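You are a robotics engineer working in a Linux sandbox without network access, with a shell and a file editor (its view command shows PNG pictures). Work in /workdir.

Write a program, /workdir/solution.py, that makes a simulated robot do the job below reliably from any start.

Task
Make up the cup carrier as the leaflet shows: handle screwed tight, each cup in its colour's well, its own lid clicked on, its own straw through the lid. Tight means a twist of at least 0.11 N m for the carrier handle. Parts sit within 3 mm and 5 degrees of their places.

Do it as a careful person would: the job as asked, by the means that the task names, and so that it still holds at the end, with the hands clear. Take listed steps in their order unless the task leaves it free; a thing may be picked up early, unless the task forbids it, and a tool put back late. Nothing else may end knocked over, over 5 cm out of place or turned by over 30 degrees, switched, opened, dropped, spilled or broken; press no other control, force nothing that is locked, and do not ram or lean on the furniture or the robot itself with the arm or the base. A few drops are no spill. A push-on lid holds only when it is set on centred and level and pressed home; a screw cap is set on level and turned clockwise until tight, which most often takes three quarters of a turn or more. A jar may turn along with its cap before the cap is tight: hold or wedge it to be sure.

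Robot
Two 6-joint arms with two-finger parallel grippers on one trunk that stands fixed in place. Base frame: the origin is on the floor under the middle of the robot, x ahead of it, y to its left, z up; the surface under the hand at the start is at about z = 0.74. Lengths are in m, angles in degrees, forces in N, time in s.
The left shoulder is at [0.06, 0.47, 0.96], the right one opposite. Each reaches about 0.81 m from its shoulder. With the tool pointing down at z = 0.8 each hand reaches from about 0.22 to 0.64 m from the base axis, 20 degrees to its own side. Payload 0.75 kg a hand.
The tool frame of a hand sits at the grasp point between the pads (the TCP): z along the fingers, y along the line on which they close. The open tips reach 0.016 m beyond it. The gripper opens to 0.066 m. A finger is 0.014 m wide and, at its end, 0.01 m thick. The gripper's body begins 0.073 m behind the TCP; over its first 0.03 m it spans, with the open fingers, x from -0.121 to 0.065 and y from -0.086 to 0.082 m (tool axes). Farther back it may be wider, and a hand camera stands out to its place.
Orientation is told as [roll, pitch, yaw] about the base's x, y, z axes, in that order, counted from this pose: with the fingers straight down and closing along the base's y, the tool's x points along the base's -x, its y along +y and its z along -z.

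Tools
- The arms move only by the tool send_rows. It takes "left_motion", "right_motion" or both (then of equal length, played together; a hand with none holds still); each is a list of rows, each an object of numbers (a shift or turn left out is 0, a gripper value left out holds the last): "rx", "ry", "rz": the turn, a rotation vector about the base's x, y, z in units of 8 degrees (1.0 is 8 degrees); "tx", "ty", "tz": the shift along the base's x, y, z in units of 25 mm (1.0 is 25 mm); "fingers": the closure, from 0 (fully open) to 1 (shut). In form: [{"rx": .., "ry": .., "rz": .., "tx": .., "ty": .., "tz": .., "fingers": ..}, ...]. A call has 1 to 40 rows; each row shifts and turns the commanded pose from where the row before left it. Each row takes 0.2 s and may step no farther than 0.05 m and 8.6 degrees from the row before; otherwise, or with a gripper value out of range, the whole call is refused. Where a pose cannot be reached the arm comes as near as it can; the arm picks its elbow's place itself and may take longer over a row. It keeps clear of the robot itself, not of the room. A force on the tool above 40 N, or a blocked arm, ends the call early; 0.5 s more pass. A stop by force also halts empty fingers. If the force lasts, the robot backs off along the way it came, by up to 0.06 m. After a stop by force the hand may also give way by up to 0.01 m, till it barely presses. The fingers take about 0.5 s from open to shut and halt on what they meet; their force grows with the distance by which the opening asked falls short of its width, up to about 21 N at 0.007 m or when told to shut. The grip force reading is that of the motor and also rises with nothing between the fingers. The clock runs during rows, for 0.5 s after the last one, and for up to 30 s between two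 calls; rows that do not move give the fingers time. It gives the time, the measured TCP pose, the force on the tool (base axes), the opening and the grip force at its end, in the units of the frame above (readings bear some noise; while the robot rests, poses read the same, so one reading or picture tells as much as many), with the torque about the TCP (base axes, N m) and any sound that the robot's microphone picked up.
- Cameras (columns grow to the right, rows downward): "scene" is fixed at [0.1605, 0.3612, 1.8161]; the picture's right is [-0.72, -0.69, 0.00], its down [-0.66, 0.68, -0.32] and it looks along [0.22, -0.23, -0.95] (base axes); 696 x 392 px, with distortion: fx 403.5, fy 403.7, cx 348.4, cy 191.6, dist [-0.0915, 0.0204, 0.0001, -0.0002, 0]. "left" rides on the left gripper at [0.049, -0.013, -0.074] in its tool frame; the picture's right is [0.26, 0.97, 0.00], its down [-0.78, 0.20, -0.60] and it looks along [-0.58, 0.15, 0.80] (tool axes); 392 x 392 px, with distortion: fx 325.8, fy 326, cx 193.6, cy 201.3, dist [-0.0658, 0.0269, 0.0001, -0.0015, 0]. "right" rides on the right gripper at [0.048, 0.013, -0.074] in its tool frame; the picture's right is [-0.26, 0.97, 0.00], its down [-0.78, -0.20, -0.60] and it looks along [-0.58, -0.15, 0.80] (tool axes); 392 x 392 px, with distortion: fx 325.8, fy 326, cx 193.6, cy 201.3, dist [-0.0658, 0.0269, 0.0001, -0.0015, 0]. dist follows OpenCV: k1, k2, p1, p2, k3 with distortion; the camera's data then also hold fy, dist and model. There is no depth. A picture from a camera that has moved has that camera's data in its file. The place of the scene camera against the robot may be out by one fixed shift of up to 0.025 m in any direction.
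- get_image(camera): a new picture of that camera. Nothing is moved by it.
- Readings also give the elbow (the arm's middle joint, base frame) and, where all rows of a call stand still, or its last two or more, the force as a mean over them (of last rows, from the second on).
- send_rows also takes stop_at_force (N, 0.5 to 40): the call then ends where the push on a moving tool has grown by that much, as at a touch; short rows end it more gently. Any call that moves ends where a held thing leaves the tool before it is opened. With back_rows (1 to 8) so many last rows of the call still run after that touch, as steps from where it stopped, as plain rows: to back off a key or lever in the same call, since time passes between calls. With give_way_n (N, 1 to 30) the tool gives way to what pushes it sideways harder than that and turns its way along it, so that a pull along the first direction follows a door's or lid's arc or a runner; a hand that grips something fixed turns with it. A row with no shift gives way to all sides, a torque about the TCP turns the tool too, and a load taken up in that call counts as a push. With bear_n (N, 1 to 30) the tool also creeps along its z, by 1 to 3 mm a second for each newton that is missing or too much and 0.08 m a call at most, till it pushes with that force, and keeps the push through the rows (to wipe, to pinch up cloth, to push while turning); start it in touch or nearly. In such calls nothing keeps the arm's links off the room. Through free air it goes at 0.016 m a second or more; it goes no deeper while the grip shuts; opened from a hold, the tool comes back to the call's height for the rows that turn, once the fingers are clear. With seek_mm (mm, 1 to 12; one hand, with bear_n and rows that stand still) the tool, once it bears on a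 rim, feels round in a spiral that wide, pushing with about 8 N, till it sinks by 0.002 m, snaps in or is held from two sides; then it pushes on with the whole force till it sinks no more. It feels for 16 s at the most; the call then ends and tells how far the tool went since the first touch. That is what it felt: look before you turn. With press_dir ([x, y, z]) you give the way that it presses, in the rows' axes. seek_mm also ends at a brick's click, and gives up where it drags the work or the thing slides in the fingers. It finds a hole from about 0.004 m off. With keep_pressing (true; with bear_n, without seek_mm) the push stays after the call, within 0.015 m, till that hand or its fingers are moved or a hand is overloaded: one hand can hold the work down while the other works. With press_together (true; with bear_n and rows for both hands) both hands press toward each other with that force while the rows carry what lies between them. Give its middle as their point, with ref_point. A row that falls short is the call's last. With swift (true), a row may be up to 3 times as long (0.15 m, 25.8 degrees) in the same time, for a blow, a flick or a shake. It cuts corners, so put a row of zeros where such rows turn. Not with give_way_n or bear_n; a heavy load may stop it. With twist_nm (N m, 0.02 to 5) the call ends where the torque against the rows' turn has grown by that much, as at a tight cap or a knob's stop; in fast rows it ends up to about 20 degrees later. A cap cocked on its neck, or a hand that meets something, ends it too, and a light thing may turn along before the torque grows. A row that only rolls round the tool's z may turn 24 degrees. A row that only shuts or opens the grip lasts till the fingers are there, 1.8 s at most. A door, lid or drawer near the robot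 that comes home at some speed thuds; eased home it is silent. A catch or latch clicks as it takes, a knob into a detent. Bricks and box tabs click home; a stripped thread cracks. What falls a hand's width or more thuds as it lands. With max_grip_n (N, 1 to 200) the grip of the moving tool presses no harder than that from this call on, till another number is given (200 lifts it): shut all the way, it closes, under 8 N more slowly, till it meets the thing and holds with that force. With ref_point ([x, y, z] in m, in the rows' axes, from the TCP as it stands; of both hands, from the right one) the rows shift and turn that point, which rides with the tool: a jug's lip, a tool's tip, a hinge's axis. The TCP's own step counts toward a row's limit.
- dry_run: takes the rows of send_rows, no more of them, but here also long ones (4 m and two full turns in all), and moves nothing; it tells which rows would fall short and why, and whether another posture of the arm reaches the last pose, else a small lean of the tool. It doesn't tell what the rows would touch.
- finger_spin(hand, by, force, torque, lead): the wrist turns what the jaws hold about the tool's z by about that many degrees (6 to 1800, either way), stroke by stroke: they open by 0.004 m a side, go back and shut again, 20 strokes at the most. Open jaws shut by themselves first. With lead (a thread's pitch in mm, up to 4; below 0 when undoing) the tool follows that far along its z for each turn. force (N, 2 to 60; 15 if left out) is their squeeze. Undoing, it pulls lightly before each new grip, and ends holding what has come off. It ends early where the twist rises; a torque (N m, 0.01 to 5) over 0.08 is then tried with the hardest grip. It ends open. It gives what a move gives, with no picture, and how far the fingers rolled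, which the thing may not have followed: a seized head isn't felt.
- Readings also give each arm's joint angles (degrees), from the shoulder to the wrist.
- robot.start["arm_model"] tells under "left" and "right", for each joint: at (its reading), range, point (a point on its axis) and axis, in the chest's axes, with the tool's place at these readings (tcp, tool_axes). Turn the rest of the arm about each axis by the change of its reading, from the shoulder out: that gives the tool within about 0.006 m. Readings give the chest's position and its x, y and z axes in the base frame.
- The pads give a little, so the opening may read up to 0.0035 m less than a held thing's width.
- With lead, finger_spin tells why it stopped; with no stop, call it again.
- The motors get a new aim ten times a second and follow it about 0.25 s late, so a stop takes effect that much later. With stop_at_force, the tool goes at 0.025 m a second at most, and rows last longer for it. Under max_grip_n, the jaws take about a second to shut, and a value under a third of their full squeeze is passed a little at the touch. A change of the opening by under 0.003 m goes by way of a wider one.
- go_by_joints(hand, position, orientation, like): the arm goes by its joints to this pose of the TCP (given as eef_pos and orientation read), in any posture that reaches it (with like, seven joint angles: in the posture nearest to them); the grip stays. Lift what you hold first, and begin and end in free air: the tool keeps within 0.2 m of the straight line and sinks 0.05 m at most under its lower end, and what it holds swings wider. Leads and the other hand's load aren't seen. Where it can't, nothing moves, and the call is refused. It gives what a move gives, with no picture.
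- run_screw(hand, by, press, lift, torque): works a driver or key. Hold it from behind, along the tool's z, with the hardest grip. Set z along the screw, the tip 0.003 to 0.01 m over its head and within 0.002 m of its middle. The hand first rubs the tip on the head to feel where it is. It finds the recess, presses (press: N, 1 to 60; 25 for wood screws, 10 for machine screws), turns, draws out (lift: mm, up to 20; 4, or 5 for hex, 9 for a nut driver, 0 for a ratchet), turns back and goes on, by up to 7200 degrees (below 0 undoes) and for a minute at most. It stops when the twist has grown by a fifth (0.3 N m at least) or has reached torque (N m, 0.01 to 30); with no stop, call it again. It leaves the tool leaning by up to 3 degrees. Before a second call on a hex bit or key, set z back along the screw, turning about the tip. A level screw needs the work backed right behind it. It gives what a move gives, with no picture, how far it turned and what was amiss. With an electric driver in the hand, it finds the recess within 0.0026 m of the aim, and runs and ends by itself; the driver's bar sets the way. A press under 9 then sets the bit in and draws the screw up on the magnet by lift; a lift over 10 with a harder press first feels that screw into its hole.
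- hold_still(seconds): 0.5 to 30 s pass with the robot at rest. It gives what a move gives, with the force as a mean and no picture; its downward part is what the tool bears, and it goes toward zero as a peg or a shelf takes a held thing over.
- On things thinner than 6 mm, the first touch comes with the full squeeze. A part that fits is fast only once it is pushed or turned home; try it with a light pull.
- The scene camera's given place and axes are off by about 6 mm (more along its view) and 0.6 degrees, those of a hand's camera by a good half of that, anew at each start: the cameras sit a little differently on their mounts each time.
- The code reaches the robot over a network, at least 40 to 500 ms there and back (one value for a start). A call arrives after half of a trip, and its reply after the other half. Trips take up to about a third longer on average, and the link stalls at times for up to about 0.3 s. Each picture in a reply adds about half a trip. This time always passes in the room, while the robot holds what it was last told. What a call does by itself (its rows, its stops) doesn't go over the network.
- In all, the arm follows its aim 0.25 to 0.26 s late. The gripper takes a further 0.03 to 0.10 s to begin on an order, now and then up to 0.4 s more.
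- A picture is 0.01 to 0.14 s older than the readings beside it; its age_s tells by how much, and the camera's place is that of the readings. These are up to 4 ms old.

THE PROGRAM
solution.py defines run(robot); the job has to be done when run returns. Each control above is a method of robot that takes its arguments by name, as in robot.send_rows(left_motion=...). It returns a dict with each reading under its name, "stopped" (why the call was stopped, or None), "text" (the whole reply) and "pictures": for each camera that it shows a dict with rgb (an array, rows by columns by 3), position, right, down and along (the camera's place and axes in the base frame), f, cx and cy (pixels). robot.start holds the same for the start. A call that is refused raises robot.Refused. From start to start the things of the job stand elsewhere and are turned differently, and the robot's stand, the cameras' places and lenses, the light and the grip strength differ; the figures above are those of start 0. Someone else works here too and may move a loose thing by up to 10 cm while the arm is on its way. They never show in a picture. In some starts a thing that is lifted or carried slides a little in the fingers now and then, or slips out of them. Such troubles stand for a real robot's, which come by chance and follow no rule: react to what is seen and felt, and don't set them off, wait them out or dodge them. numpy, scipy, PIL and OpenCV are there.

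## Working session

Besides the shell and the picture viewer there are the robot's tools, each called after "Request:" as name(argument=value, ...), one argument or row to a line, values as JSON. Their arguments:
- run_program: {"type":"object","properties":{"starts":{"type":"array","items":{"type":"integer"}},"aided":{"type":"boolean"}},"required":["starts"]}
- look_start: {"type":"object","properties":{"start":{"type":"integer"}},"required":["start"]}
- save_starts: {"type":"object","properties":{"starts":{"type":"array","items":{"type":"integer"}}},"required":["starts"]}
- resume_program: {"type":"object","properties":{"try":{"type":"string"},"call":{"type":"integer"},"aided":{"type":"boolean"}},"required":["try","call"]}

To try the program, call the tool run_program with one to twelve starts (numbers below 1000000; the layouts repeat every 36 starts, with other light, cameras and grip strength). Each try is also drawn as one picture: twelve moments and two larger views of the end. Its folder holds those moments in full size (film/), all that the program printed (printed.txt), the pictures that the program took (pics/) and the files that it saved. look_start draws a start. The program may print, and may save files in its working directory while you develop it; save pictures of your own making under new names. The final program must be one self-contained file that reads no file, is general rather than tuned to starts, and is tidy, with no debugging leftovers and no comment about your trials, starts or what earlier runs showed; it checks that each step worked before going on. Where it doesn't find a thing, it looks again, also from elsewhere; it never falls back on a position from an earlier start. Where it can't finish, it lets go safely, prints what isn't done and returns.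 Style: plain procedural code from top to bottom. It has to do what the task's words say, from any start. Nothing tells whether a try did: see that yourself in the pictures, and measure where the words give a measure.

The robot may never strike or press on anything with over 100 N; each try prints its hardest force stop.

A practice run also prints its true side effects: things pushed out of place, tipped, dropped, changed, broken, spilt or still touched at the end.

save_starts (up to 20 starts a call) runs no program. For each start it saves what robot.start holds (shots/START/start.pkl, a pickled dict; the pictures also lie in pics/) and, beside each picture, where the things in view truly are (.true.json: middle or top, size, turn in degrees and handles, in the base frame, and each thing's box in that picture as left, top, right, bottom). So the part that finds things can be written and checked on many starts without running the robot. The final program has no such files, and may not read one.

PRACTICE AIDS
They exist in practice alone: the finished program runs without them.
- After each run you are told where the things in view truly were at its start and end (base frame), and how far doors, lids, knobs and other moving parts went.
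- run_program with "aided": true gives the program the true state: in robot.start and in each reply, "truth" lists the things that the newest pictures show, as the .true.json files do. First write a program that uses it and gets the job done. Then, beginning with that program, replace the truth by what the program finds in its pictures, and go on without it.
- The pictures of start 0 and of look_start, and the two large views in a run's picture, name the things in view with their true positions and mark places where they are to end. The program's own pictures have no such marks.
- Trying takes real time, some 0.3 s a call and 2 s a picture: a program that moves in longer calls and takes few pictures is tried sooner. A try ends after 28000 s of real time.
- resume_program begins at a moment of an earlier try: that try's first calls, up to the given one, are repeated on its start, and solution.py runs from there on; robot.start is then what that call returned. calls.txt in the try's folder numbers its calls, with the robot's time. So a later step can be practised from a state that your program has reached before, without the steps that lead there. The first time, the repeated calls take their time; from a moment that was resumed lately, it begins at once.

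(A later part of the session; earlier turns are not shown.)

```bash
cd /workdir; ls; cat src/g_job.py
```

```text
build.py
dev
exp
final_v1.py
kin.py
mont.py
pics
runs
shots
solution.py
src
start0
sub.py
v


# ---------------------------------------------------------------- taking stock again

def free_hand(hand):
    """After a setback, lifts what the hand still holds, or else opens it and backs it off."""
    installing, arms[hand]["plans"] = arms[hand]["plans"], []
    if load(hand) and not holds(hand):
        del things[load(hand)]
        state["spot"] = where(hand)[:3, 3]
    if load(hand) and installing:
        glide(hand, shift(z=max(DROP[kind(load(hand))] - height(load(hand)), 0)) @ where(hand), free=False)
    elif not load(hand) and "grip" in arms[hand] and arms[hand]["gap"] < arms[hand]["grip"]["opening"] - 0.004:
        release(hand)


def check_places(pictures):
    """Finds the carrier again if it has moved, and forgets the loose things that most pictures do not show where they were."""
    retrace_carrier(pictures, wobble("carrier", 0.07, 60))
    gone = []
    for name in present():
        if name in state["done"]:
            fasten(name)
        else:
            loosen(name, wobble(name, 0.002, 1))
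        votes = (name in state["done"]) + sum(VOTES[observe(name, picture)] for picture in pictures)
        if votes < 0 and name != "carrier" and things[name]["parent"] not in HANDS:
            gone.append(name)
    for name in reversed(gone):
        if all(things[other]["parent"] != name for other in present()) and not screwed_in(name):
            del things[name]


def look_again(spot):
    """Looks round spot, then ever wider until all parts are found, and notes which of them are in place."""
    hands = [hand for hand in HANDS if not load(hand)]
    for hand in hands:
        park(hand)
    keep_out["unknown"] = block((0.2, 2), (-2, 2), TABLE + 0.21)
    pictures = []
    try:
        for radius, count in ((0.08, 2), (0.2, 3), (0.4, 5)):
            spots = chance.normal([*spot[:2], TABLE + 0.05], [radius / 2, radius, 0.04], (100, 3)).clip((0.25, -0.55, TABLE), (0.8, 0.8, 1))
            for hand in hands:
                look_around(hand, spots, pictures, count)
                park(hand)
            pictures.append(shoot("scene camera"))
            check_places(pictures)
            take_stock(["tray"] + PARTS, pictures)
            if all(name in things for name in PARTS):
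                break
    finally:
        del keep_out["unknown"]
    note_rack()
    state["done"] = {name for name in PARTS if seated(name)}
    for name in PARTS:
        parent = seat(name)[0] if name in state["done"] else None
        if name in things and things[name]["parent"] not in (parent, *HANDS):
            attach(name, parent, where(name), wobble(name, 0.002, 1.5))


# ---------------------------------------------------------------- the job

def due():
    """The parts that are still to be mounted in the first open step of the leaflet."""
    return next(filter(None, ([name for name in step if name not in state["done"]] for step in STEPS)), [])


def deliver(hand, name):
    """Mounts a held part; if this grip will not do, passes it to the other hand or puts it down."""
    if name in due() and arms[hand]["attempts"] < 3:
        merit, stages = plan_placing(hand, name, seat_pose(name), DROP[kind(name)])
        if merit > -1.5 - state["tries"]:
            return install(hand, name, stages)
    state["tries"] += 1
    values = grip_values(name)[OTHER[hand]]
    merit, stages = plan_put_down(hand, name, values, np.pi / 2 if kind(name) == "straw" else 0)
    merit -= 20 * (name == "handle")    # it topples easily
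    if merit < -2:
        other_merit, *plan = plan_handover(hand, name, values)
        if other_merit - 2 > merit:
            return hand_over(hand, name, *plan)
    if stages is None:
        raise Setback(f"there is no room to put the {name} down")
    return put_down(hand, name, stages)


def work():
    """Takes the next step. False if none is left."""
    state["spot"] = where("carrier")[:3, 3]
    if screwed_in("handle"):
        fasten("handle")
    for hand in HANDS:
        if load(hand):
            deliver(hand, load(hand))
            return True
    if "handle" in state["done"] and not state["tight"]:
        screw_tight()
    elif due():
        names = [name for name in due() if name in things]
        if not names:
            raise Setback(f"the {due()[0]} is not to be seen")
        for name in names:
            if kind(name) == "straw" and where(name)[2, 2] < 0.5 and chance.random() < 0.5:    # either end will do for its top
                attach(name, None, where(name) @ shift(z=STRAW) @ turn(0, np.pi), wobble(name, 0.002, 2))
        angle, name = plan_step(names)
        turn_carrier(angle)
        state["spot"] = where(name)[:3, 3]
        pick(name)
    else:
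        look_again(state["spot"])
        return bool(due())
    return True


def leave():
    """Puts down whatever is still held, and takes both arms away."""
    for hand in HANDS:
        try:
            free_hand(hand)
            for tilt in np.array([0, 90, 45, 135, 180]) * DEG:
                if (name := load(hand)) and (kind(name) != "straw" or tilt):
                    stages = plan_put_down(hand, name, np.full(len(GRIPS[kind(name)]), -np.inf), tilt)[1]
                    if stages is not None:
                        put_down(hand, name, stages)
            park(hand)
        except Exception as setback:
            print(f"While leaving: {setback}")


def run(robot):
    begin(robot)
    upset, progress = False, 0
    for _ in range(80):
        try:
            if "places" not in state:
                survey(calibrate())
            elif upset:
                for hand in HANDS:
                    free_hand(hand)
                look_again(state["spot"])
            upset = False
            if not work():
                break
        except Exception as setback:    # whatever went wrong, the arms must not be left at work
            print(f"Setback: {setback}")
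            upset, state["tries"] = True, state["tries"] + 1
        if len(state["done"]) > progress:
            progress, state["tries"] = len(state["done"]), 0
        if state["tries"] > 7:
            break
    leave()
    undone = [name for name in PARTS if name not in state["done"] or name == "handle" and not state["tight"]]
    print("Not done: " + ", ".join(undone) if undone else "The carrier is made up.")
```

```bash
cd /workdir; cat src/f_skills.py
```

```text
# ---------------------------------------------------------------- fine moves

def onto(name, target):
    """The pose of a thing brought onto the foot and axis of target, turned no more than needed."""
    relative = inverse(target) @ where(name)
    return target @ inverse(pointing(relative[:3, 2], np.zeros(3))) @ frame(relative[:3, :3], np.zeros(3))


def tool_for(name, pose):
    """The tool pose that takes a held thing to pose."""
    return pose @ inverse(where(name)) @ where(things[name]["parent"])


def settle(hand, goal, key):
    """Glides to goal, and corrects until a point that rides with the tool, now at key, is about there."""
    key = inverse(where(hand)) @ key[:, 3]
    for attempt in range(4):
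        glide(hand, goal)
        miss = norm((where(hand) - goal) @ key * [1, 1, 0.5, 0])
        if miss < 0.0014:
            return
        if miss > 0.006 and attempt:
            raise Setback(f"something is in the way of the {hand} hand")


def leaning(hand, q, force, point):
    """The joint angles to aim for, so that an arm that is held at q presses down with force at point."""
    return q - force * np.r_[UP, np.cross(point, UP)] @ screws(links(hand, q)) / STIFFNESS


def press(hand, name, force):
    """Presses a held part down on what it stands on, and eases off again."""
    start = joints(hand)
    follow(hand, start + eased(4)[:, None] * (leaning(hand, start, force, where(name)[:3, 3]) - start), free=False)
    ease_off(hand)


def ease_off(hand):
    send(hand, [command_for(hand, arms[hand]["reading"], 0)])


def grip_doubt(name, scale):
    """The covariance of a held thing that may have slid and swivelled between the pads."""
    pads = inverse(where(name)) @ where(things[name]["parent"]) @ shift(0.003, 0, 0.006)
    return spread(np.array([0.0015, 0.0004, 0.0015]) * scale, np.array([0.7, 2, 0.7]) * scale, pads) + wobble(name, 0, 0)


def inspect(hand, doubts, name, base, tolerance, sightings=1):
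    """Looks from both hands, and moves the other one round until it is known within tolerance how name stands against base.

    doubts holds the things to look for, with how far each may have moved. A hand sees too little of what it holds itself.
    """
    seen, derivative = dict.fromkeys(doubts, 0), offset_derivative(name, base, where(name))
    target = where(name)[:3, 3] + UP * (STRAW - 0.03 if kind(name) == "straw" and name in state["done"] else 0)
    for look in range(9):
        viewer = OTHER[hand] if look else hand
        if look > 1 and not go_to_view(viewer, target, list(doubts), derivative):
            break
        picture = shoot(viewer + " camera")
        retrace_carrier([picture], wobble("carrier", 0.03, 20))
        if "carrier" not in doubts:
            observe("carrier", picture)
        for each in doubts:
            verdict = None if each == load(viewer) else retrace(each, picture, doubts[each])
            seen[each] = max(seen[each] + VOTES[verdict], 0)
        if all(seen.values()) and seen[name] >= sightings and doubt_of(derivative, state["P"]) < tolerance * (1 if look < 4 else 1.5):
            return
    if not all(seen.values()):
        raise Setback(f"the {min(seen, key=seen.get)} is not where it should be")
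    if doubt_of(derivative, state["P"]) > 2.5 * tolerance:
        raise Setback(f"the pictures leave in doubt how the {name} stands")


# ---------------------------------------------------------------- taking, passing on and putting down

def holds(hand):
    return abs(arms[hand]["gap"] - arms[hand]["grip"]["width"] + 0.002) < 0.0055


def close_on(hand, name, grip, stages):
    """Goes to stand off a thing, steers in by sight, and closes the fingers on it."""
    planned, goal = where(name), tool(hand, stages[0])
    arms[hand]["grip"] = grip
    set_fingers(hand, grip["opening"])
    travel(hand, stages[4])
    spot = np.r_[0, 0, (inverse(planned) @ goal)[2, 3], 1]
    moving = "carrier" if things[name]["parent"] == "carrier" else name
    loosen(moving, wobble(moving, 0.003, 1.5))
    for back in (0.03, 0):
        picture = shoot(hand + " camera")
        seen = {each: observe(each, picture) for each in present() if each != name}
        seen[name] = retrace(name, picture, wobble(name, 0.01, 3 if name == "handle" else 8))
        if seen[name] is False or back and not (seen[name] or seen[moving]) or norm((where(name) - planned) @ spot) > 0.015:
            raise Setback(f"the {name} is not where it was")
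        if kind(name) == "lid" and things[name]["parent"] is None and wrong_way_up(name, picture):
            attach(name, None, where(name) @ TURNED_OVER, wobble(name, 0.002, 2))
            raise Setback(f"the {name} lies the other way up")
        tilt = pointing(inverse(planned)[:3, :3] @ where(name)[:3, 2], np.zeros(3))
        aim = frame(planned[:3, :3], (where(name) @ spot)[:3]) @ tilt @ shift(z=-spot[2]) @ inverse(planned) @ goal
        settle(hand, aim @ shift(z=-back), where(hand))
    set_fingers(hand, 0)
    if not holds(hand):
        raise Setback(f"the {hand} hand did not get hold of the {name}")


def take_up(hand, name):
    """Notes that a thing rides in the hand; the fingers centre it and turn its axis square to their closing line."""
    pose = inverse(where(hand)) @ where(name)
    axis = pose[:3, 2] * [1, 0, 1]
    pose = frame(pose[:3, :3], pose[:3, 3] * [1, 0, 1]) @ pointing(axis @ pose[:3, :3], np.zeros(3))
    attach(name, hand, where(hand) @ pose, 0)
    arms[hand]["attempts"] = 0
    loosen(name, grip_doubt(name, 1))


def release(hand):
    """Opens the fingers and backs the hand off."""
    set_fingers(hand, arms[hand]["grip"]["opening"])
    glide(hand, where(hand) @ shift(z=-BACK), free=False)
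    arms[hand]["plans"] = []


def pick(name):
    merit, hand, grip, stages = plan_pick(name)
    if merit == -np.inf:
        raise Setback(f"no hand can take the {name} to its place")
    rise = lift_for(name)
    park(OTHER[hand])
    close_on(hand, name, grip, stages)
    take_up(hand, name)
    glide(hand, shift(z=rise) @ where(hand), free=False)


def hand_over(giver, name, presenting, grip, stages):
    taker = OTHER[giver]
    park(taker)
    travel(giver, presenting[0])
    loosen(name, grip_doubt(name, 1))
    close_on(taker, name, grip, stages)
    take_up(taker, name)
    release(giver)
    park(giver)


def put_down(hand, name, stages):
    """Sets a held part on the table, or on a board if there is one."""
    park(OTHER[hand])
    travel(hand, stages[2])
    for depth in (0, BOARD):
        goal = shift(z=-depth) @ tool(hand, stages[0])
        glide(hand, goal, 0.006, free=False)
    ease_off(hand)
    attach(name, None, where(name), wobble(name, 0.003, 3))
    release(hand)
    glance(hand)


# ---------------------------------------------------------------- seating

RIM = {"handle": STUD_TOP - PLATE, "cup": WELL_TOP - PLATE, "lid": 0.0063, "straw": CUP + LID - 0.01}    # heights over the seat
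HOVER = 0.01    # over that rim, while lining up
PLAY = {"handle": ([0.0005, 0.0005, 0.002], 0.5), "cup": ([0.001, 0.001, 0.0007], 0.4),
        "lid": ([0.0003, 0.0003, 0.0007], 0.3), "straw": ([0.0005, 0.0005, 0.001], 1.5)}    # in the seat: m and degrees


def height(name):
    return (inverse(seat_pose(name)) @ where(name))[2, 3]


def over_seat(name, above):
    """The tool pose that holds a part on its seat's axis, this far above the seat."""
    return tool_for(name, onto(name, seat_pose(name) @ shift(z=above)))


def take_aim(hand, name, slip):
    """Finds out how a held part, which may have slipped a little, stands to its seat."""
    base = seat(name)[0]
    loosen(name, grip_doubt(name, slip))
    loosen("carrier", wobble("carrier", 0.002, 1))
    planned = seat_pose(name)
    inspect(hand, {base: wobble(base, 0.003, 2), name: grip_doubt(name, 8)}, name, base, 0.001, sightings=2)
    if norm((seat_pose(name) - planned)[:3, 3]) > 0.012:
        raise Setback("the carrier has moved")


def as_planned(hand, name, stages):
    """Whether the way down into its seat is still much as planned for a part that may have swivelled in the fingers."""
    q = joints_for(hand, np.array([over_seat(name, above) for above in (0, DROP[kind(name)])]), np.sign(stages[0, 4]))
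    return (margin(hand, q) > 0).all() and norm((q - stages[[0, 2]]) * LEVERS).max() < 0.1


def hover(hand, name):
    """Brings a held part right over its seat."""
    for _ in range(3):
        settle(hand, over_seat(name, RIM[kind(name)] + HOVER), where(name))
        glance(OTHER[hand])
        if norm((inverse(seat_pose(name)) @ where(name))[:2, 3]) < 0.0016:
            return


def lower(hand, name, above):
    """Leads a held part down its seat's axis; gives the height at which it ends."""
    glide(hand, over_seat(name, above), 0.006, free=False)
    return height(name)


def threaded(hand, name):
    """Whether the other hand's camera agrees that a held straw has gone into the lid's hole; it slides easily in the fingers."""
    loosen(name, grip_doubt(name, 1))
    if retrace(name, shoot(OTHER[hand] + " camera"), grip_doubt(name, 8)) is False:
        return False
    at_rim = inverse(seat_pose(name)) @ where(name) @ shift(z=RIM["straw"] - height(name))
    return height(name) < RIM["straw"] - 0.004 and norm(at_rim[:2, 3]) < 0.005


def insert(hand, name):
    """Lowers a part that is lined up into its seat. False if it does not get there."""
    sort = kind(name)
    if sort == "lid":
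        state["clicked"] = False
        if any(lower(hand, name, above) < 0.0045 for above in (0.001, -0.001)):
            press(hand, name, 18)
        return state["clicked"]
    if not any(lower(hand, name, RIM[sort] - depth) < RIM[sort] - 0.0045 for depth in (0.009, 0.012)):
        return False
    if sort == "handle":
        press(hand, name, 6)
        return True
    if sort == "cup":
        lower(hand, name, 0)
        ease_off(hand)
        return height(name) < 0.012
    if not threaded(hand, name):
        return False
    settle(hand, over_seat(name, 0.002), where(name))    # a straw stays as slanted as it is let go
    return threaded(hand, name)


def seated(name):
    """Whether a part is in its seat. The handle may still ride high on its thread; a lid must have clicked."""
    if name not in things or seat(name)[0] not in things or things[name]["parent"] in HANDS:
        return False
    if kind(name) == "lid" and name not in state["done"]:
        return False
    if screwed_in(name):
        return True
    middle = shift(z=0.01) if name == "handle" else SHAPES[name][0]["centre"]
    offset = inverse(seat_pose(name) @ middle) @ where(name) @ middle
    aside, degrees = (0.004, 4) if kind(name) == "straw" else (0.007, 8)    # only a straw has room to stand a little wrong
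    return norm(offset[:2, 3]) < aside and abs(offset[2, 3]) < 0.011 and offset[2, 2] > np.cos(degrees * DEG)


def fasten(name):
    """Notes that a part sits in its seat, within the play that it has there."""
    metres, degrees = PLAY[kind(name)]
    doubt = spread(np.array(metres), np.array([degrees, degrees, 15 * (name == "handle")]), shift(z=RIM[kind(name)]))
    proud = max(THREAD - state["screwed"], 0) * PITCH / (2 * np.pi) if name == "handle" else 0
    attach(name, seat(name)[0], onto(name, seat_pose(name) @ shift(z=proud)), doubt)


def install(hand, name, stages):
    """Puts a held part in its seat, lets go and checks how it sits. Keeps hold of it if that has to be planned anew."""
    base = seat(name)[0]
    park(OTHER[hand])
    arms[hand].update(plans=list(stages), attempts=arms[hand]["attempts"] + 1)
    travel(hand, stages[2])
    for attempt in range(6):
        take_aim(hand, name, 0.7 if attempt else 1.5)
        if not as_planned(hand, name, stages):
            arms[hand]["plans"] = []
            return
        hover(hand, name)
        if insert(hand, name):
            break
        lower(hand, name, RIM[kind(name)] + HOVER)
    else:
        raise Setback(f"the {name} does not go into its place")
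    fasten(name)
    state["done"].add(name)
    release(hand)
    loosen("carrier", wobble("carrier", 0.002, 1))
    inspect(hand, {name: wobble(name, 0.006, 4)}, name, base, 0.0015 if kind(name) == "straw" else 0.003)
    if not seated(name):
        raise Setback(f"the {name} does not sit right")
    glance(OTHER[hand])


# ---------------------------------------------------------------- screwing

PITCH = 0.0013
THREAD = 1080 * DEG
BEARING = 5    # N on the handle, so that the table holds the carrier with well over the twist that is asked for
RELIEF = 4     # N of the carrier's weight that the hand takes in order to turn it


def twirl(hand, angle, force, aside=(0, 0), twist_nm=2):
    """Turns the knob clockwise, bearing down on it with force; gives the reason if that was stopped."""
    knob = where(hand) @ (inverse(where(hand)) @ where("handle") @ [0, 0, KNOB, 1] * [1, 0, 1, 1])
    shares = eased(int(angle / (5 * DEG)) + 2)
    way = np.r_[aside, 0 if state["tight"] else -angle * PITCH / (2 * np.pi)]
    path = trace(hand, shift(*(knob[:3] + np.outer(shares, way)).T) @ turn(2, -angle * shares) @ shift(*-knob[:3]) @ where(hand))
    return follow(hand, [leaning(hand, q, force, knob[:3]) for q in path], free=False, twist_nm=twist_nm)


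def clockwise(before, after, about):
    """The clockwise turn from one pose to another that lies nearest to about."""
    turned = -untwist(after @ inverse(before))[5]
    return (turned - about + np.pi) % (2 * np.pi) + about - np.pi


def read_carrier(hand):
    """Looks until it is known how the carrier is turned."""
    balance = 0
    for look in range(6):
        turning = locate("carrier")[1][5:]
        if look > 1:
            go_to_view(hand, where("carrier")[:3, 3] + 0.05 * UP, ["carrier"], turning, 0.25, 0.45)
        picture = shoot("scene camera" if look == 1 else hand + " camera")
        retrace_carrier([picture], wobble("carrier", 0.015, 30 + 8 * look))
        balance = max(balance, 0) + sum(VOTES[observe(name, picture)] for name in assembly())
        if look and balance > 0 and doubt_of(turning, state["P"]) < DEG:
            return
    raise Setback("the carrier is not where it should be")


def stroke(most):
    """Turns the handle clockwise once; gives how far the carrier turned along, and whether the knob pried the fingers apart."""
    hand, grip, stages, angle = plan_stroke(most)
    park(OTHER[hand])
    close_on(hand, "handle", grip, stages)
    start, before, gap = where(hand), where("carrier"), arms[hand]["gap"]
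    if state["tight"]:
        twirl(hand, angle, -RELIEF, aside=(state["home"] - before[:2, 3]).clip(-0.01, 0.01))
    elif state["screwed"] + angle < THREAD - 30 * DEG:
        twirl(hand, angle, BEARING)
    elif twirl(hand, angle, BEARING, twist_nm=0.2) and holds(hand):
        twirl(hand, 13 * DEG, BEARING)    # a stop pulls the hand back, so a plain turn comes last
    angle, pried = clockwise(start, where(hand), angle / 2), arms[hand]["gap"] > gap + 0.0008 or not holds(hand)
    state["screwed"] += angle
    handle = inverse(before) @ where("handle") @ turn(2, -angle)
    attach("carrier", None, before @ turn(2, -angle * state["tight"]), wobble("carrier", 0.005, 4))
    ease_off(hand)
    release(hand)
    read_carrier(hand)
    along = clockwise(before, where("carrier"), angle / 2)
    state["screwed"] -= along
    attach("handle", "carrier", where("carrier") @ turn(2, along) @ handle, 0)
    fasten("handle")
    return along, pried


def screw_tight():
    """Turns the handle until it takes the carrier along or twists in the fingers; again and again if that comes early."""
    resisted = 0
    for _ in range(25):
        run_in = THREAD - 60 * DEG - state["screwed"]
        along, pried = stroke(min(run_in, 300 * DEG) if run_in > 45 * DEG else 135 * DEG)
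        resisted = resisted + 1 if along > 8 * DEG or pried else 0
        if resisted >= (1 if state["screwed"] > THREAD - 20 * DEG else 3):
            state["tight"] = True
            return
    raise Setback("the handle does not come tight")


def turn_carrier(angle):
    for _ in range(8):
        if angle > 20 * DEG:
            angle -= stroke(angle)[0]
```

```bash
cd /workdir; cat src/c_motion.py
```

```text
# ---------------------------------------------------------------- driving the arms

TOOL_DOWN = np.diag([-1.0, 1.0, -1.0])
# A joint stops short of its command by a constant, a share of its load, its friction, and more friction under load.
LAG = np.array([[0, -0.2, -0.03, 0, -0.04, 0], [0, -0.127, -0.1, -0.38, -0.26, 0],
                [0.13, 0.25, 0.2, 0.17, 0.14, 0.12], [0, 0.071, 0.055, 0.15, 0.05, 0]]).T * DEG
LAG_DOUBT = np.array([[0.1, 0.15, 0.15, 0.1, 0.1, 0.1], [0, 0.03, 0.03, 0.15, 0.15, 0],
                      [0.06, 0.1, 0.1, 0.08, 0.08, 0.06], [0, 0.02, 0.02, 0.05, 0.05, 0]]).T * DEG
SCATTER = np.array([0.08, 0.12, 0.22, 0.2, 0.22, 0.15]) * DEG    # of where a joint stops for one command
STIFFNESS = np.array([60, 265, 227, 20, 80, 15])    # N m / rad


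def note(reply):
    """Takes over the readings of a reply; the tool's pose refines the coarser joint angles."""
    state["reply"] = reply
    state["clicked"] |= any(sound in str(reply.get("heard")) for sound in ("snap", "click"))
    for hand, sign in zip(HANDS, (-1, 1)):
        q = np.array(reply[hand + "_joint angles"])[[0, 1, 3, 4, 5, 6]] * [sign, 1, 1, sign, 1, sign] * DEG
        frames = links(hand, q)
        rotation = Rotation.from_euler("xyz", reply[hand + "_orientation"], degrees=True).as_matrix() @ TOOL_DOWN
        miss = untwist(inverse(frames[6]) @ frame(rotation, reply[hand + "_eef_pos"]))
        trust = np.repeat([3.0, 1.0], 3)
        motions = adjoint(inverse(frames[6])) @ screws(frames) * trust[:, None]
        q += np.linalg.solve(motions.T @ motions + np.eye(6), motions.T @ (miss * trust))
        moved = norm(q - arms[hand].get("reading", q))
        if moved > 0.05 * DEG:
            fade_slack(hand, moved)
        arms[hand].update(reading=q, gap=reply[hand + "_finger_gap"])
    return reply


def lag_terms(hand, reading, direction):
    loads = moments(links(hand, reading))
    return np.c_[np.ones(6), loads, direction * np.ones(6), direction * np.abs(loads)]


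def command_for(hand, reading, direction):
    """The pose to command so that joints that move in this direction stop at reading."""
    return tool(hand, reading + (arms[hand]["lag"] * lag_terms(hand, reading, direction)).sum(1))


def learn_lag(hand, wanted, direction):
    """Corrects the lag model of the joints that have clearly moved."""
    arm = arms[hand]
    terms = lag_terms(hand, wanted, direction)
    for joint in np.flatnonzero(direction):
        arm["lag doubt"][joint, 0, 0] += (0.025 * DEG) ** 2
        weights, expected = gain(arm["lag doubt"][joint], terms[[joint]], SCATTER[joint] ** 2)
        arm["lag"][joint] += weights[:, 0] * np.clip(wanted[joint] - arm["reading"][joint], -0.6 * DEG, 0.6 * DEG)
        arm["lag doubt"][joint] -= weights @ expected @ weights.T


def send(hand, poses, **options):
    """Leads the commanded pose through poses, one row or more each; gives the reason if it was stopped."""
    arm, rows = arms[hand], []
    for pose in poses:
        step = np.r_[(pose - arm["command"])[:3, 3] / 0.025, untwist(pose @ inverse(arm["command"]))[3:] / (8 * DEG)]
        count = int(max(norm(step[:3]) / 1.9, norm(step[3:]) / 1.05)) + 1
        rows += [dict(zip(("tx", "ty", "tz", "rx", "ry", "rz"), (step / count).tolist()))] * count
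        arm["command"] = pose
    for first in range(0, len(rows), 40):
        reply = note(state["robot"].send_rows(**{hand + "_motion": rows[first:first + 40]}, **options))
        if reply["stopped"] or "out of reach" in reply["text"]:    # either one resets the commands
            for each in HANDS:
                arms[each].update(command=command_for(each, arms[each]["reading"], 0), in_step=False)
            return reply["stopped"]
    return None


def restate_command(hand):
    """In free air, commands a pose outright, for the rows that follow to count from."""
    arm = arms[hand]
    arm.update(command=command_for(hand, arm["reading"], 0), in_step=True)
    orientation = Rotation.from_matrix(arm["command"][:3, :3] @ TOOL_DOWN).as_euler("xyz", degrees=True)
    try:
        note(state["robot"].go_by_joints(hand=hand, position=arm["command"][:3, 3].tolist(), orientation=orientation.tolist(),
                                         like=state["reply"][hand + "_joint angles"]))
    except state["robot"].Refused:
        arm["in_step"] = False


def follow(hand, path, free=True, **options):
    """Moves through true joint angles, one set a row, and leaves the joints resting amid their friction."""
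    wanted = np.array([q - joint_error(hand, q - state["x"][SLOTS[hand]][:6]) for q in path])
    steps = np.diff(np.vstack([arms[hand]["reading"], wanted]), axis=0)
    directions = np.clip(steps / (0.03 * DEG), -1, 1)
    late = np.sign(steps[-3:].sum(0)) * (np.abs(steps[-3:].sum(0)) > 0.04 * DEG)
    commands = [command_for(hand, q, direction) for q, direction in zip(wanted[:-1], directions)]
    stopped = send(hand, commands + [command_for(hand, wanted[-1], late)] * 3 + [command_for(hand, wanted[-1], 0)], **options)
    if stopped and not options:
        raise Setback(f"the {hand} arm was stopped: {stopped}")
    if free and np.abs(arms[hand]["reading"] - wanted[-1]).max() > 1.5 * DEG:
        arms[hand]["in_step"] = False
    if free and arms[hand]["in_step"]:
        learn_lag(hand, wanted[-1], late * (np.abs(steps[-3:].sum(0)) > 2 * SCATTER))
    return stopped


def eased(count):
    """count steps from 0 to 1 that start and end gently."""
    speeds = np.minimum(np.minimum(np.arange(count), np.arange(count)[::-1]) + 0.5, 2)
    return np.cumsum(speeds) / speeds.sum()


def trace(hand, poses):
    """The joint angles for a series of tool poses, in the arm's present posture."""
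    now = joints(hand)
    path = joints_for(hand, poses, np.sign(now[4]))
    if np.isnan(path).any() or np.abs(np.diff(np.vstack([now, path]), axis=0)).max() > 30 * DEG:
        raise Setback(f"the {hand} arm cannot reach")
    return path


def glide(hand, goal, step=0.012, **options):
    """Moves the tool in a straight line."""
    start = where(hand)
    way = untwist(inverse(start) @ goal)
    count = int(max(norm(way[:3]) / step, norm(way[3:]) / (4 * DEG)) * 1.2 + 1.5)
    return follow(hand, trace(hand, start @ twist(eased(count)[:, None] * way)), **options)


def set_fingers(hand, gap):
    """Opens the fingers to gap, or with gap 0 shuts them with their full force."""
    note(state["robot"].send_rows(**{hand + "_motion": [dict(fingers=float(np.clip(1 - gap / OPEN, 0, 1)))] * 2}))


# ---------------------------------------------------------------- keeping clear

CLOSE = 0.008    # the room wanted at a working pose
WIDE = 0.028     # the room kept on the way
# Balls (x, y, z, radius) in the tool's frame. Those at the fingertips are too small, as these may come closer.
FINGER_BALLS = np.array([[x, y, z, r] for xs, y, z, r in [
    ((-1, 5), 5, 11, -2), ((-1, 6), 6, 1, 1), ((-4, 8), 8, -11, 4), ((-7, 9), 11, -25, 7),
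    ((-11, 11), 16, -42, 12), ((-15, 15), 17, -60, 14)] for x in xs]) / 1000
PALM_BALLS = np.array([[x, y, -88, 18] for x in (-22, 12) for y in range(-69, 70, 23)] + [
    [-10, 0, -125, 36], [51, -13, -83, 20], [35, -10, -105, 18], [-95, 0, -117, 31], [-62, 0, -120, 28],
    [0, 0, -165, 42], [0, 0, -200, 42]]) / 1000
UPPER_ARM_BALLS = np.array([[0, 0, 0, 62], [5, 0, 75, 56], [10, 0, 150, 58], [15, 0, 225, 62], [5, 0, 298, 62]]) / 1000
FOREARM_BALLS = np.array([[0, 0, z, radius] for z, radius in ((0, 65), (60, 56), (120, 47), (180, 40), (240, 38))]) / 1000


def load(hand):
    """The name of what the hand holds, or None."""
    return next((name for name in present() if things[name]["parent"] == hand), None)


def thing_balls(name):
    """Small balls that line a thing's surface."""
    balls = []
    for part in SHAPES[name]:
        radius, half = part["size"][0], part["size"][2]
        angles = np.linspace(0, 2 * np.pi, 8 if radius > 0.007 else 1, endpoint=False)
        for z in np.linspace(0.004 - half, half - 0.004, int(half / 0.011) + 1):
            balls += [[(radius - 0.004) * np.cos(a), (radius - 0.004) * np.sin(a), part["centre"][2, 3] + z, 0.004] for a in angles]
    return np.array(balls)


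def hand_balls(hand, pose, gap):
    """The centres and radii of balls that cover a hand."""
    balls = np.vstack([FINGER_BALLS, FINGER_BALLS * [1, -1, 1, 1], PALM_BALLS * [1, 1 if hand == "left" else -1, 1, 1]])
    opening = np.outer(np.repeat([0.5, -0.5, 0], [len(FINGER_BALLS)] * 2 + [len(PALM_BALLS)]), [0, 1, 0])
    return put(pose, balls[:, :3] + np.asarray(gap)[..., None, None] * opening), balls[:, 3]


def arm_balls(hand, q, gap):
    """The same for the whole arm; the upper arm and forearm come last."""
    frames = links(hand, q)
    centres, radii = hand_balls(hand, frames[..., 6, :, :], gap)
    upper, fore = put(frames[..., 1, :, :], UPPER_ARM_BALLS[:, :3]), put(frames[..., 2, :, :], FOREARM_BALLS[:, :3])
    return np.concatenate([centres, upper, fore], -2), np.r_[radii, UPPER_ARM_BALLS[:, 3], FOREARM_BALLS[:, 3]]


def ball_gaps(first, first_radii, second, second_radii):
    """The least distance between two sets of balls."""
    squares = (first ** 2).sum(-1)[..., :, None] + (second ** 2).sum(-1)[..., None, :] - 2 * first @ np.swapaxes(second, -1, -2)
    return (np.sqrt(np.abs(squares)) - first_radii[:, None] - second_radii).min((-1, -2))


def obstacles(hand, skip=(), other_arm=True):
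    """What a hand has to keep clear of, and the balls of its load."""
    held, other = load(hand), OTHER[hand]
    scene = dict(solids=surroundings([held, *skip], keep_out), load=np.zeros((0, 4)), arm=None)
    if held and held not in skip:
        scene["load"] = thing_balls(held)
        scene["load"][:, :3] = put(inverse(where(hand)) @ where(held), scene["load"][:, :3])
    if other_arm:
        centres, radii = arm_balls(other, np.array([joints(other), *arms[other]["plans"]]), arms[other]["gap"])
        scene["arm"] = centres.reshape(-1, 3), np.tile(radii, len(centres))
    return scene


def room(hand, q, scene, gap=None):
    """The distance from the arm and its load to the nearest obstacle, for each row of joint angles."""
    gap = np.broadcast_to(arms[hand]["gap"] if gap is None else gap, len(q))
    if len(q) > 100:
        return np.concatenate([room(hand, q[k:k + 100], scene, gap[k:k + 100]) for k in range(0, len(q), 100)])
    centres, radii = arm_balls(hand, q, gap)
    own = ball_gaps(centres[:, :-12], radii[:-12], centres[:, -10:], radii[-10:]) + 0.015
    carried = put(tool(hand, q), scene["load"][:, :3])
    over_table = carried[..., 0].min(1, initial=np.inf) - state["front edge"]    # so that what slips stays on it
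    centres, radii = np.concatenate([centres, carried], 1), np.r_[radii, scene["load"][:, 3]]
    nearest = distances(scene["solids"], centres.reshape(-1, 3)).min(0).reshape(centres.shape[:2])
    least = np.min([(np.minimum(nearest, centres[..., 2] - TABLE) - radii).min(1), own, over_table], 0)
    return np.minimum(least, ball_gaps(centres, radii, *scene["arm"])) if scene["arm"] else least


# ---------------------------------------------------------------- paths

LEVERS = np.array([0.5, 0.5, 0.4, 0.15, 0.22, 0.1])    # m of the hand's travel for a joint's radian


def route(hand, goal):
    """Joint angles between which straight moves lead clear of everything to goal."""
    scene, ends = obstacles(hand), np.array([joints(hand), goal])
    at_ends = room(hand, ends, scene)

    def advance(start, end):
        """How far the way is clear from start to end, and whether that is all of it."""
        line = np.linspace(start, end, int(norm((end - start) * LEVERS) / 0.015) + 2)
        needed = (at_ends - 0.002 + 0.1 * norm((line[:, None] - ends) * LEVERS)).min(1).clip(None, WIDE)
        blocked = np.flatnonzero(room(hand, line, scene) < needed)
        return (line[max(blocked[0] - 2, 0)], False) if len(blocked) else (end, True)

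    def grow(tree, target):
        branch = min(tree, key=lambda branch: norm((branch[-1] - target) * LEVERS))
        reached, arrived = advance(branch[-1], target)
        tree.append(branch + [reached])
        return arrived

    trees = [[[ends[0]]], [[ends[1]]]]
    joined = grow(trees[0], goal)
    for attempt in range(500):
        if joined:
            break
        tree, opposite = trees[attempt % 2], trees[1 - attempt % 2]
        raised = np.array([0, -0.2, -0.2, 0, 0, 0]) + chance.normal(0, 0.2 + min(attempt / 150, 0.6), 6) * [0.6, 0.6, 0.6, 1, 1, 1]
        middle = ends[attempt % 2] + (ends[1 - attempt % 2] - ends[attempt % 2]) * chance.random() ** 2
        offset = state["x"][SLOTS[hand]][:6]
        grow(tree, np.clip(middle + raised, LOWEST + offset, HIGHEST + offset))
        joined = grow(opposite, tree[-1][-1])
    if not joined:
        raise Setback(f"no clear way for the {hand} arm")
    path = trees[0][-1][:-1] + trees[1][-1][::-1]
    for _ in range(25 if len(path) > 2 else 0):
        first, second = np.sort(chance.choice(len(path) - 1, 2, replace=False))
        cut = [path[k] + (path[k + 1] - path[k]) * chance.random() for k in (first, second)]
        if advance(*cut)[1]:
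            path = path[:first + 1] + cut + path[second + 1:]
    corners = [path[0]]
    while len(path) > 1:
        path = path[next((k for k in range(len(path) - 1, 1, -1) if advance(path[0], path[k])[1]), 1):]
        corners.append(path[0])
    return corners


def travel(hand, goal):
    """Takes the arm to true joint angles, round whatever is in the way."""
    for _ in range(3):
        if not arms[hand]["in_step"]:
            restate_command(hand)
        corners, path = route(hand, goal), []
        for start, end in zip(corners, corners[1:]):
            poses = tool(hand, np.linspace(start, end, 11))
            steps = np.array([untwist(step) for step in inverse(poses[:-1]) @ poses[1:]])
            rows = max(norm(steps[:, :3]).max() / 0.035, norm(steps[:, 3:]).max() / (7.5 * DEG), np.abs(end - start).max() / (100 * DEG))
            path += list(start + eased(int(10 * rows) + 3)[:, None] * (end - start))
        follow(hand, path)
        if np.abs(joints(hand) - goal).max() < 5 * DEG:
            return
    raise Setback(f"the {hand} arm does not get to its goal")


def park(hand):
    """Moves an arm up and to its own side."""
    goal = np.array([5, -35, 115, 0, 85, 0]) * DEG
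    if norm((joints(hand) - goal) * LEVERS) > 0.05:
        travel(hand, goal)


# ---------------------------------------------------------------- choosing views

def offset_derivative(name, base, key, at=None):
    """How the filter's state moves name against base at the frame key; tilts count as at 5 cm."""
    derivative = adjoint(inverse(key)) @ (locate(name, at)[1] - locate(base, at)[1])
    return derivative * np.array([1, 1, 0.5, 0.05, 0.05, 0])[:, None]


def doubt_of(derivative, covariance):
    return np.sqrt(np.trace(derivative @ covariance @ derivative.T))


def foresee(hand, q, names):
    """The filter's covariance as a picture of these things from the joint angles q would leave it."""
    picture = bare_picture(hand + " camera", readings() | {hand: q - joint_error(hand, q)})
    eye_derivative, covariance = locate(picture["camera"], picture["at"])[1], state["P"]
    for name in names:
        pose, derivative = locate(name, picture["at"])
        points, normals, labels = outline(name, pose, picture, surroundings([name]))
        weights = np.where(labels == PLAIN, 0.2, 0.6)
        if weights.sum() > 12:
            moves = edge_derivative(picture, pose, points, normals)
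            matrix, _ = condense(moves, normals, 0 * weights, weights, nearness(name, pose, [picture]))
            weights, expected = gain(covariance, matrix @ adjoint(inverse(pose)) @ (derivative - eye_derivative),
                                     np.eye(6) + matrix @ SHAPE_NOISE @ matrix.T)
            covariance = covariance - weights @ expected @ weights.T
    return covariance


def viewpoints(hand, target, near, far, count=1500):
    """Clear joint angles from which the hand's camera faces target, the handiest first."""
    ways = unit(chance.normal(size=(count, 3)))
    ways[:, 2] = np.abs(ways[:, 2])
    eyes = pointing(-ways, target + ways * chance.uniform(near, far, (count, 1))) @ turn(2, chance.uniform(0, 2 * np.pi, count))
    q = joints_for(hand, eyes @ inverse(things[hand + " camera"]["base"]), 1)
    q = q[within_limits(hand, q) & (q[:, 4] > 15 * DEG) & (np.abs(q[:, 3]) < 120 * DEG)]
    q = q[room(hand, q, obstacles(hand)) > WIDE] if len(q) else q
    return q[np.argsort(norm((q - joints(hand)) * LEVERS))]


def go_to_view(hand, target, names, derivative, near=0.13, far=0.35):
    """Takes the hand's camera to where seeing these things tells most about derivative. False if nowhere."""
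    views = viewpoints(hand, target, near, far)
    if len(views) < 15:
        views = np.vstack([viewpoints(hand, target, near, far, 4000), viewpoints(hand, target, far, far + 0.12, 500)])
    views = views[np.unique((np.linspace(0, 0.99, 36) ** 2 * len(views)).astype(int))] if len(views) else views
    costs = [doubt_of(derivative, foresee(hand, q, names)) * (1 + 0.3 * norm((q - joints(hand)) * LEVERS)) for q in views]
    for best in np.argsort(costs)[:3]:
        try:
            travel(hand, views[best])
            return True
        except Setback:
            continue
    return False
```

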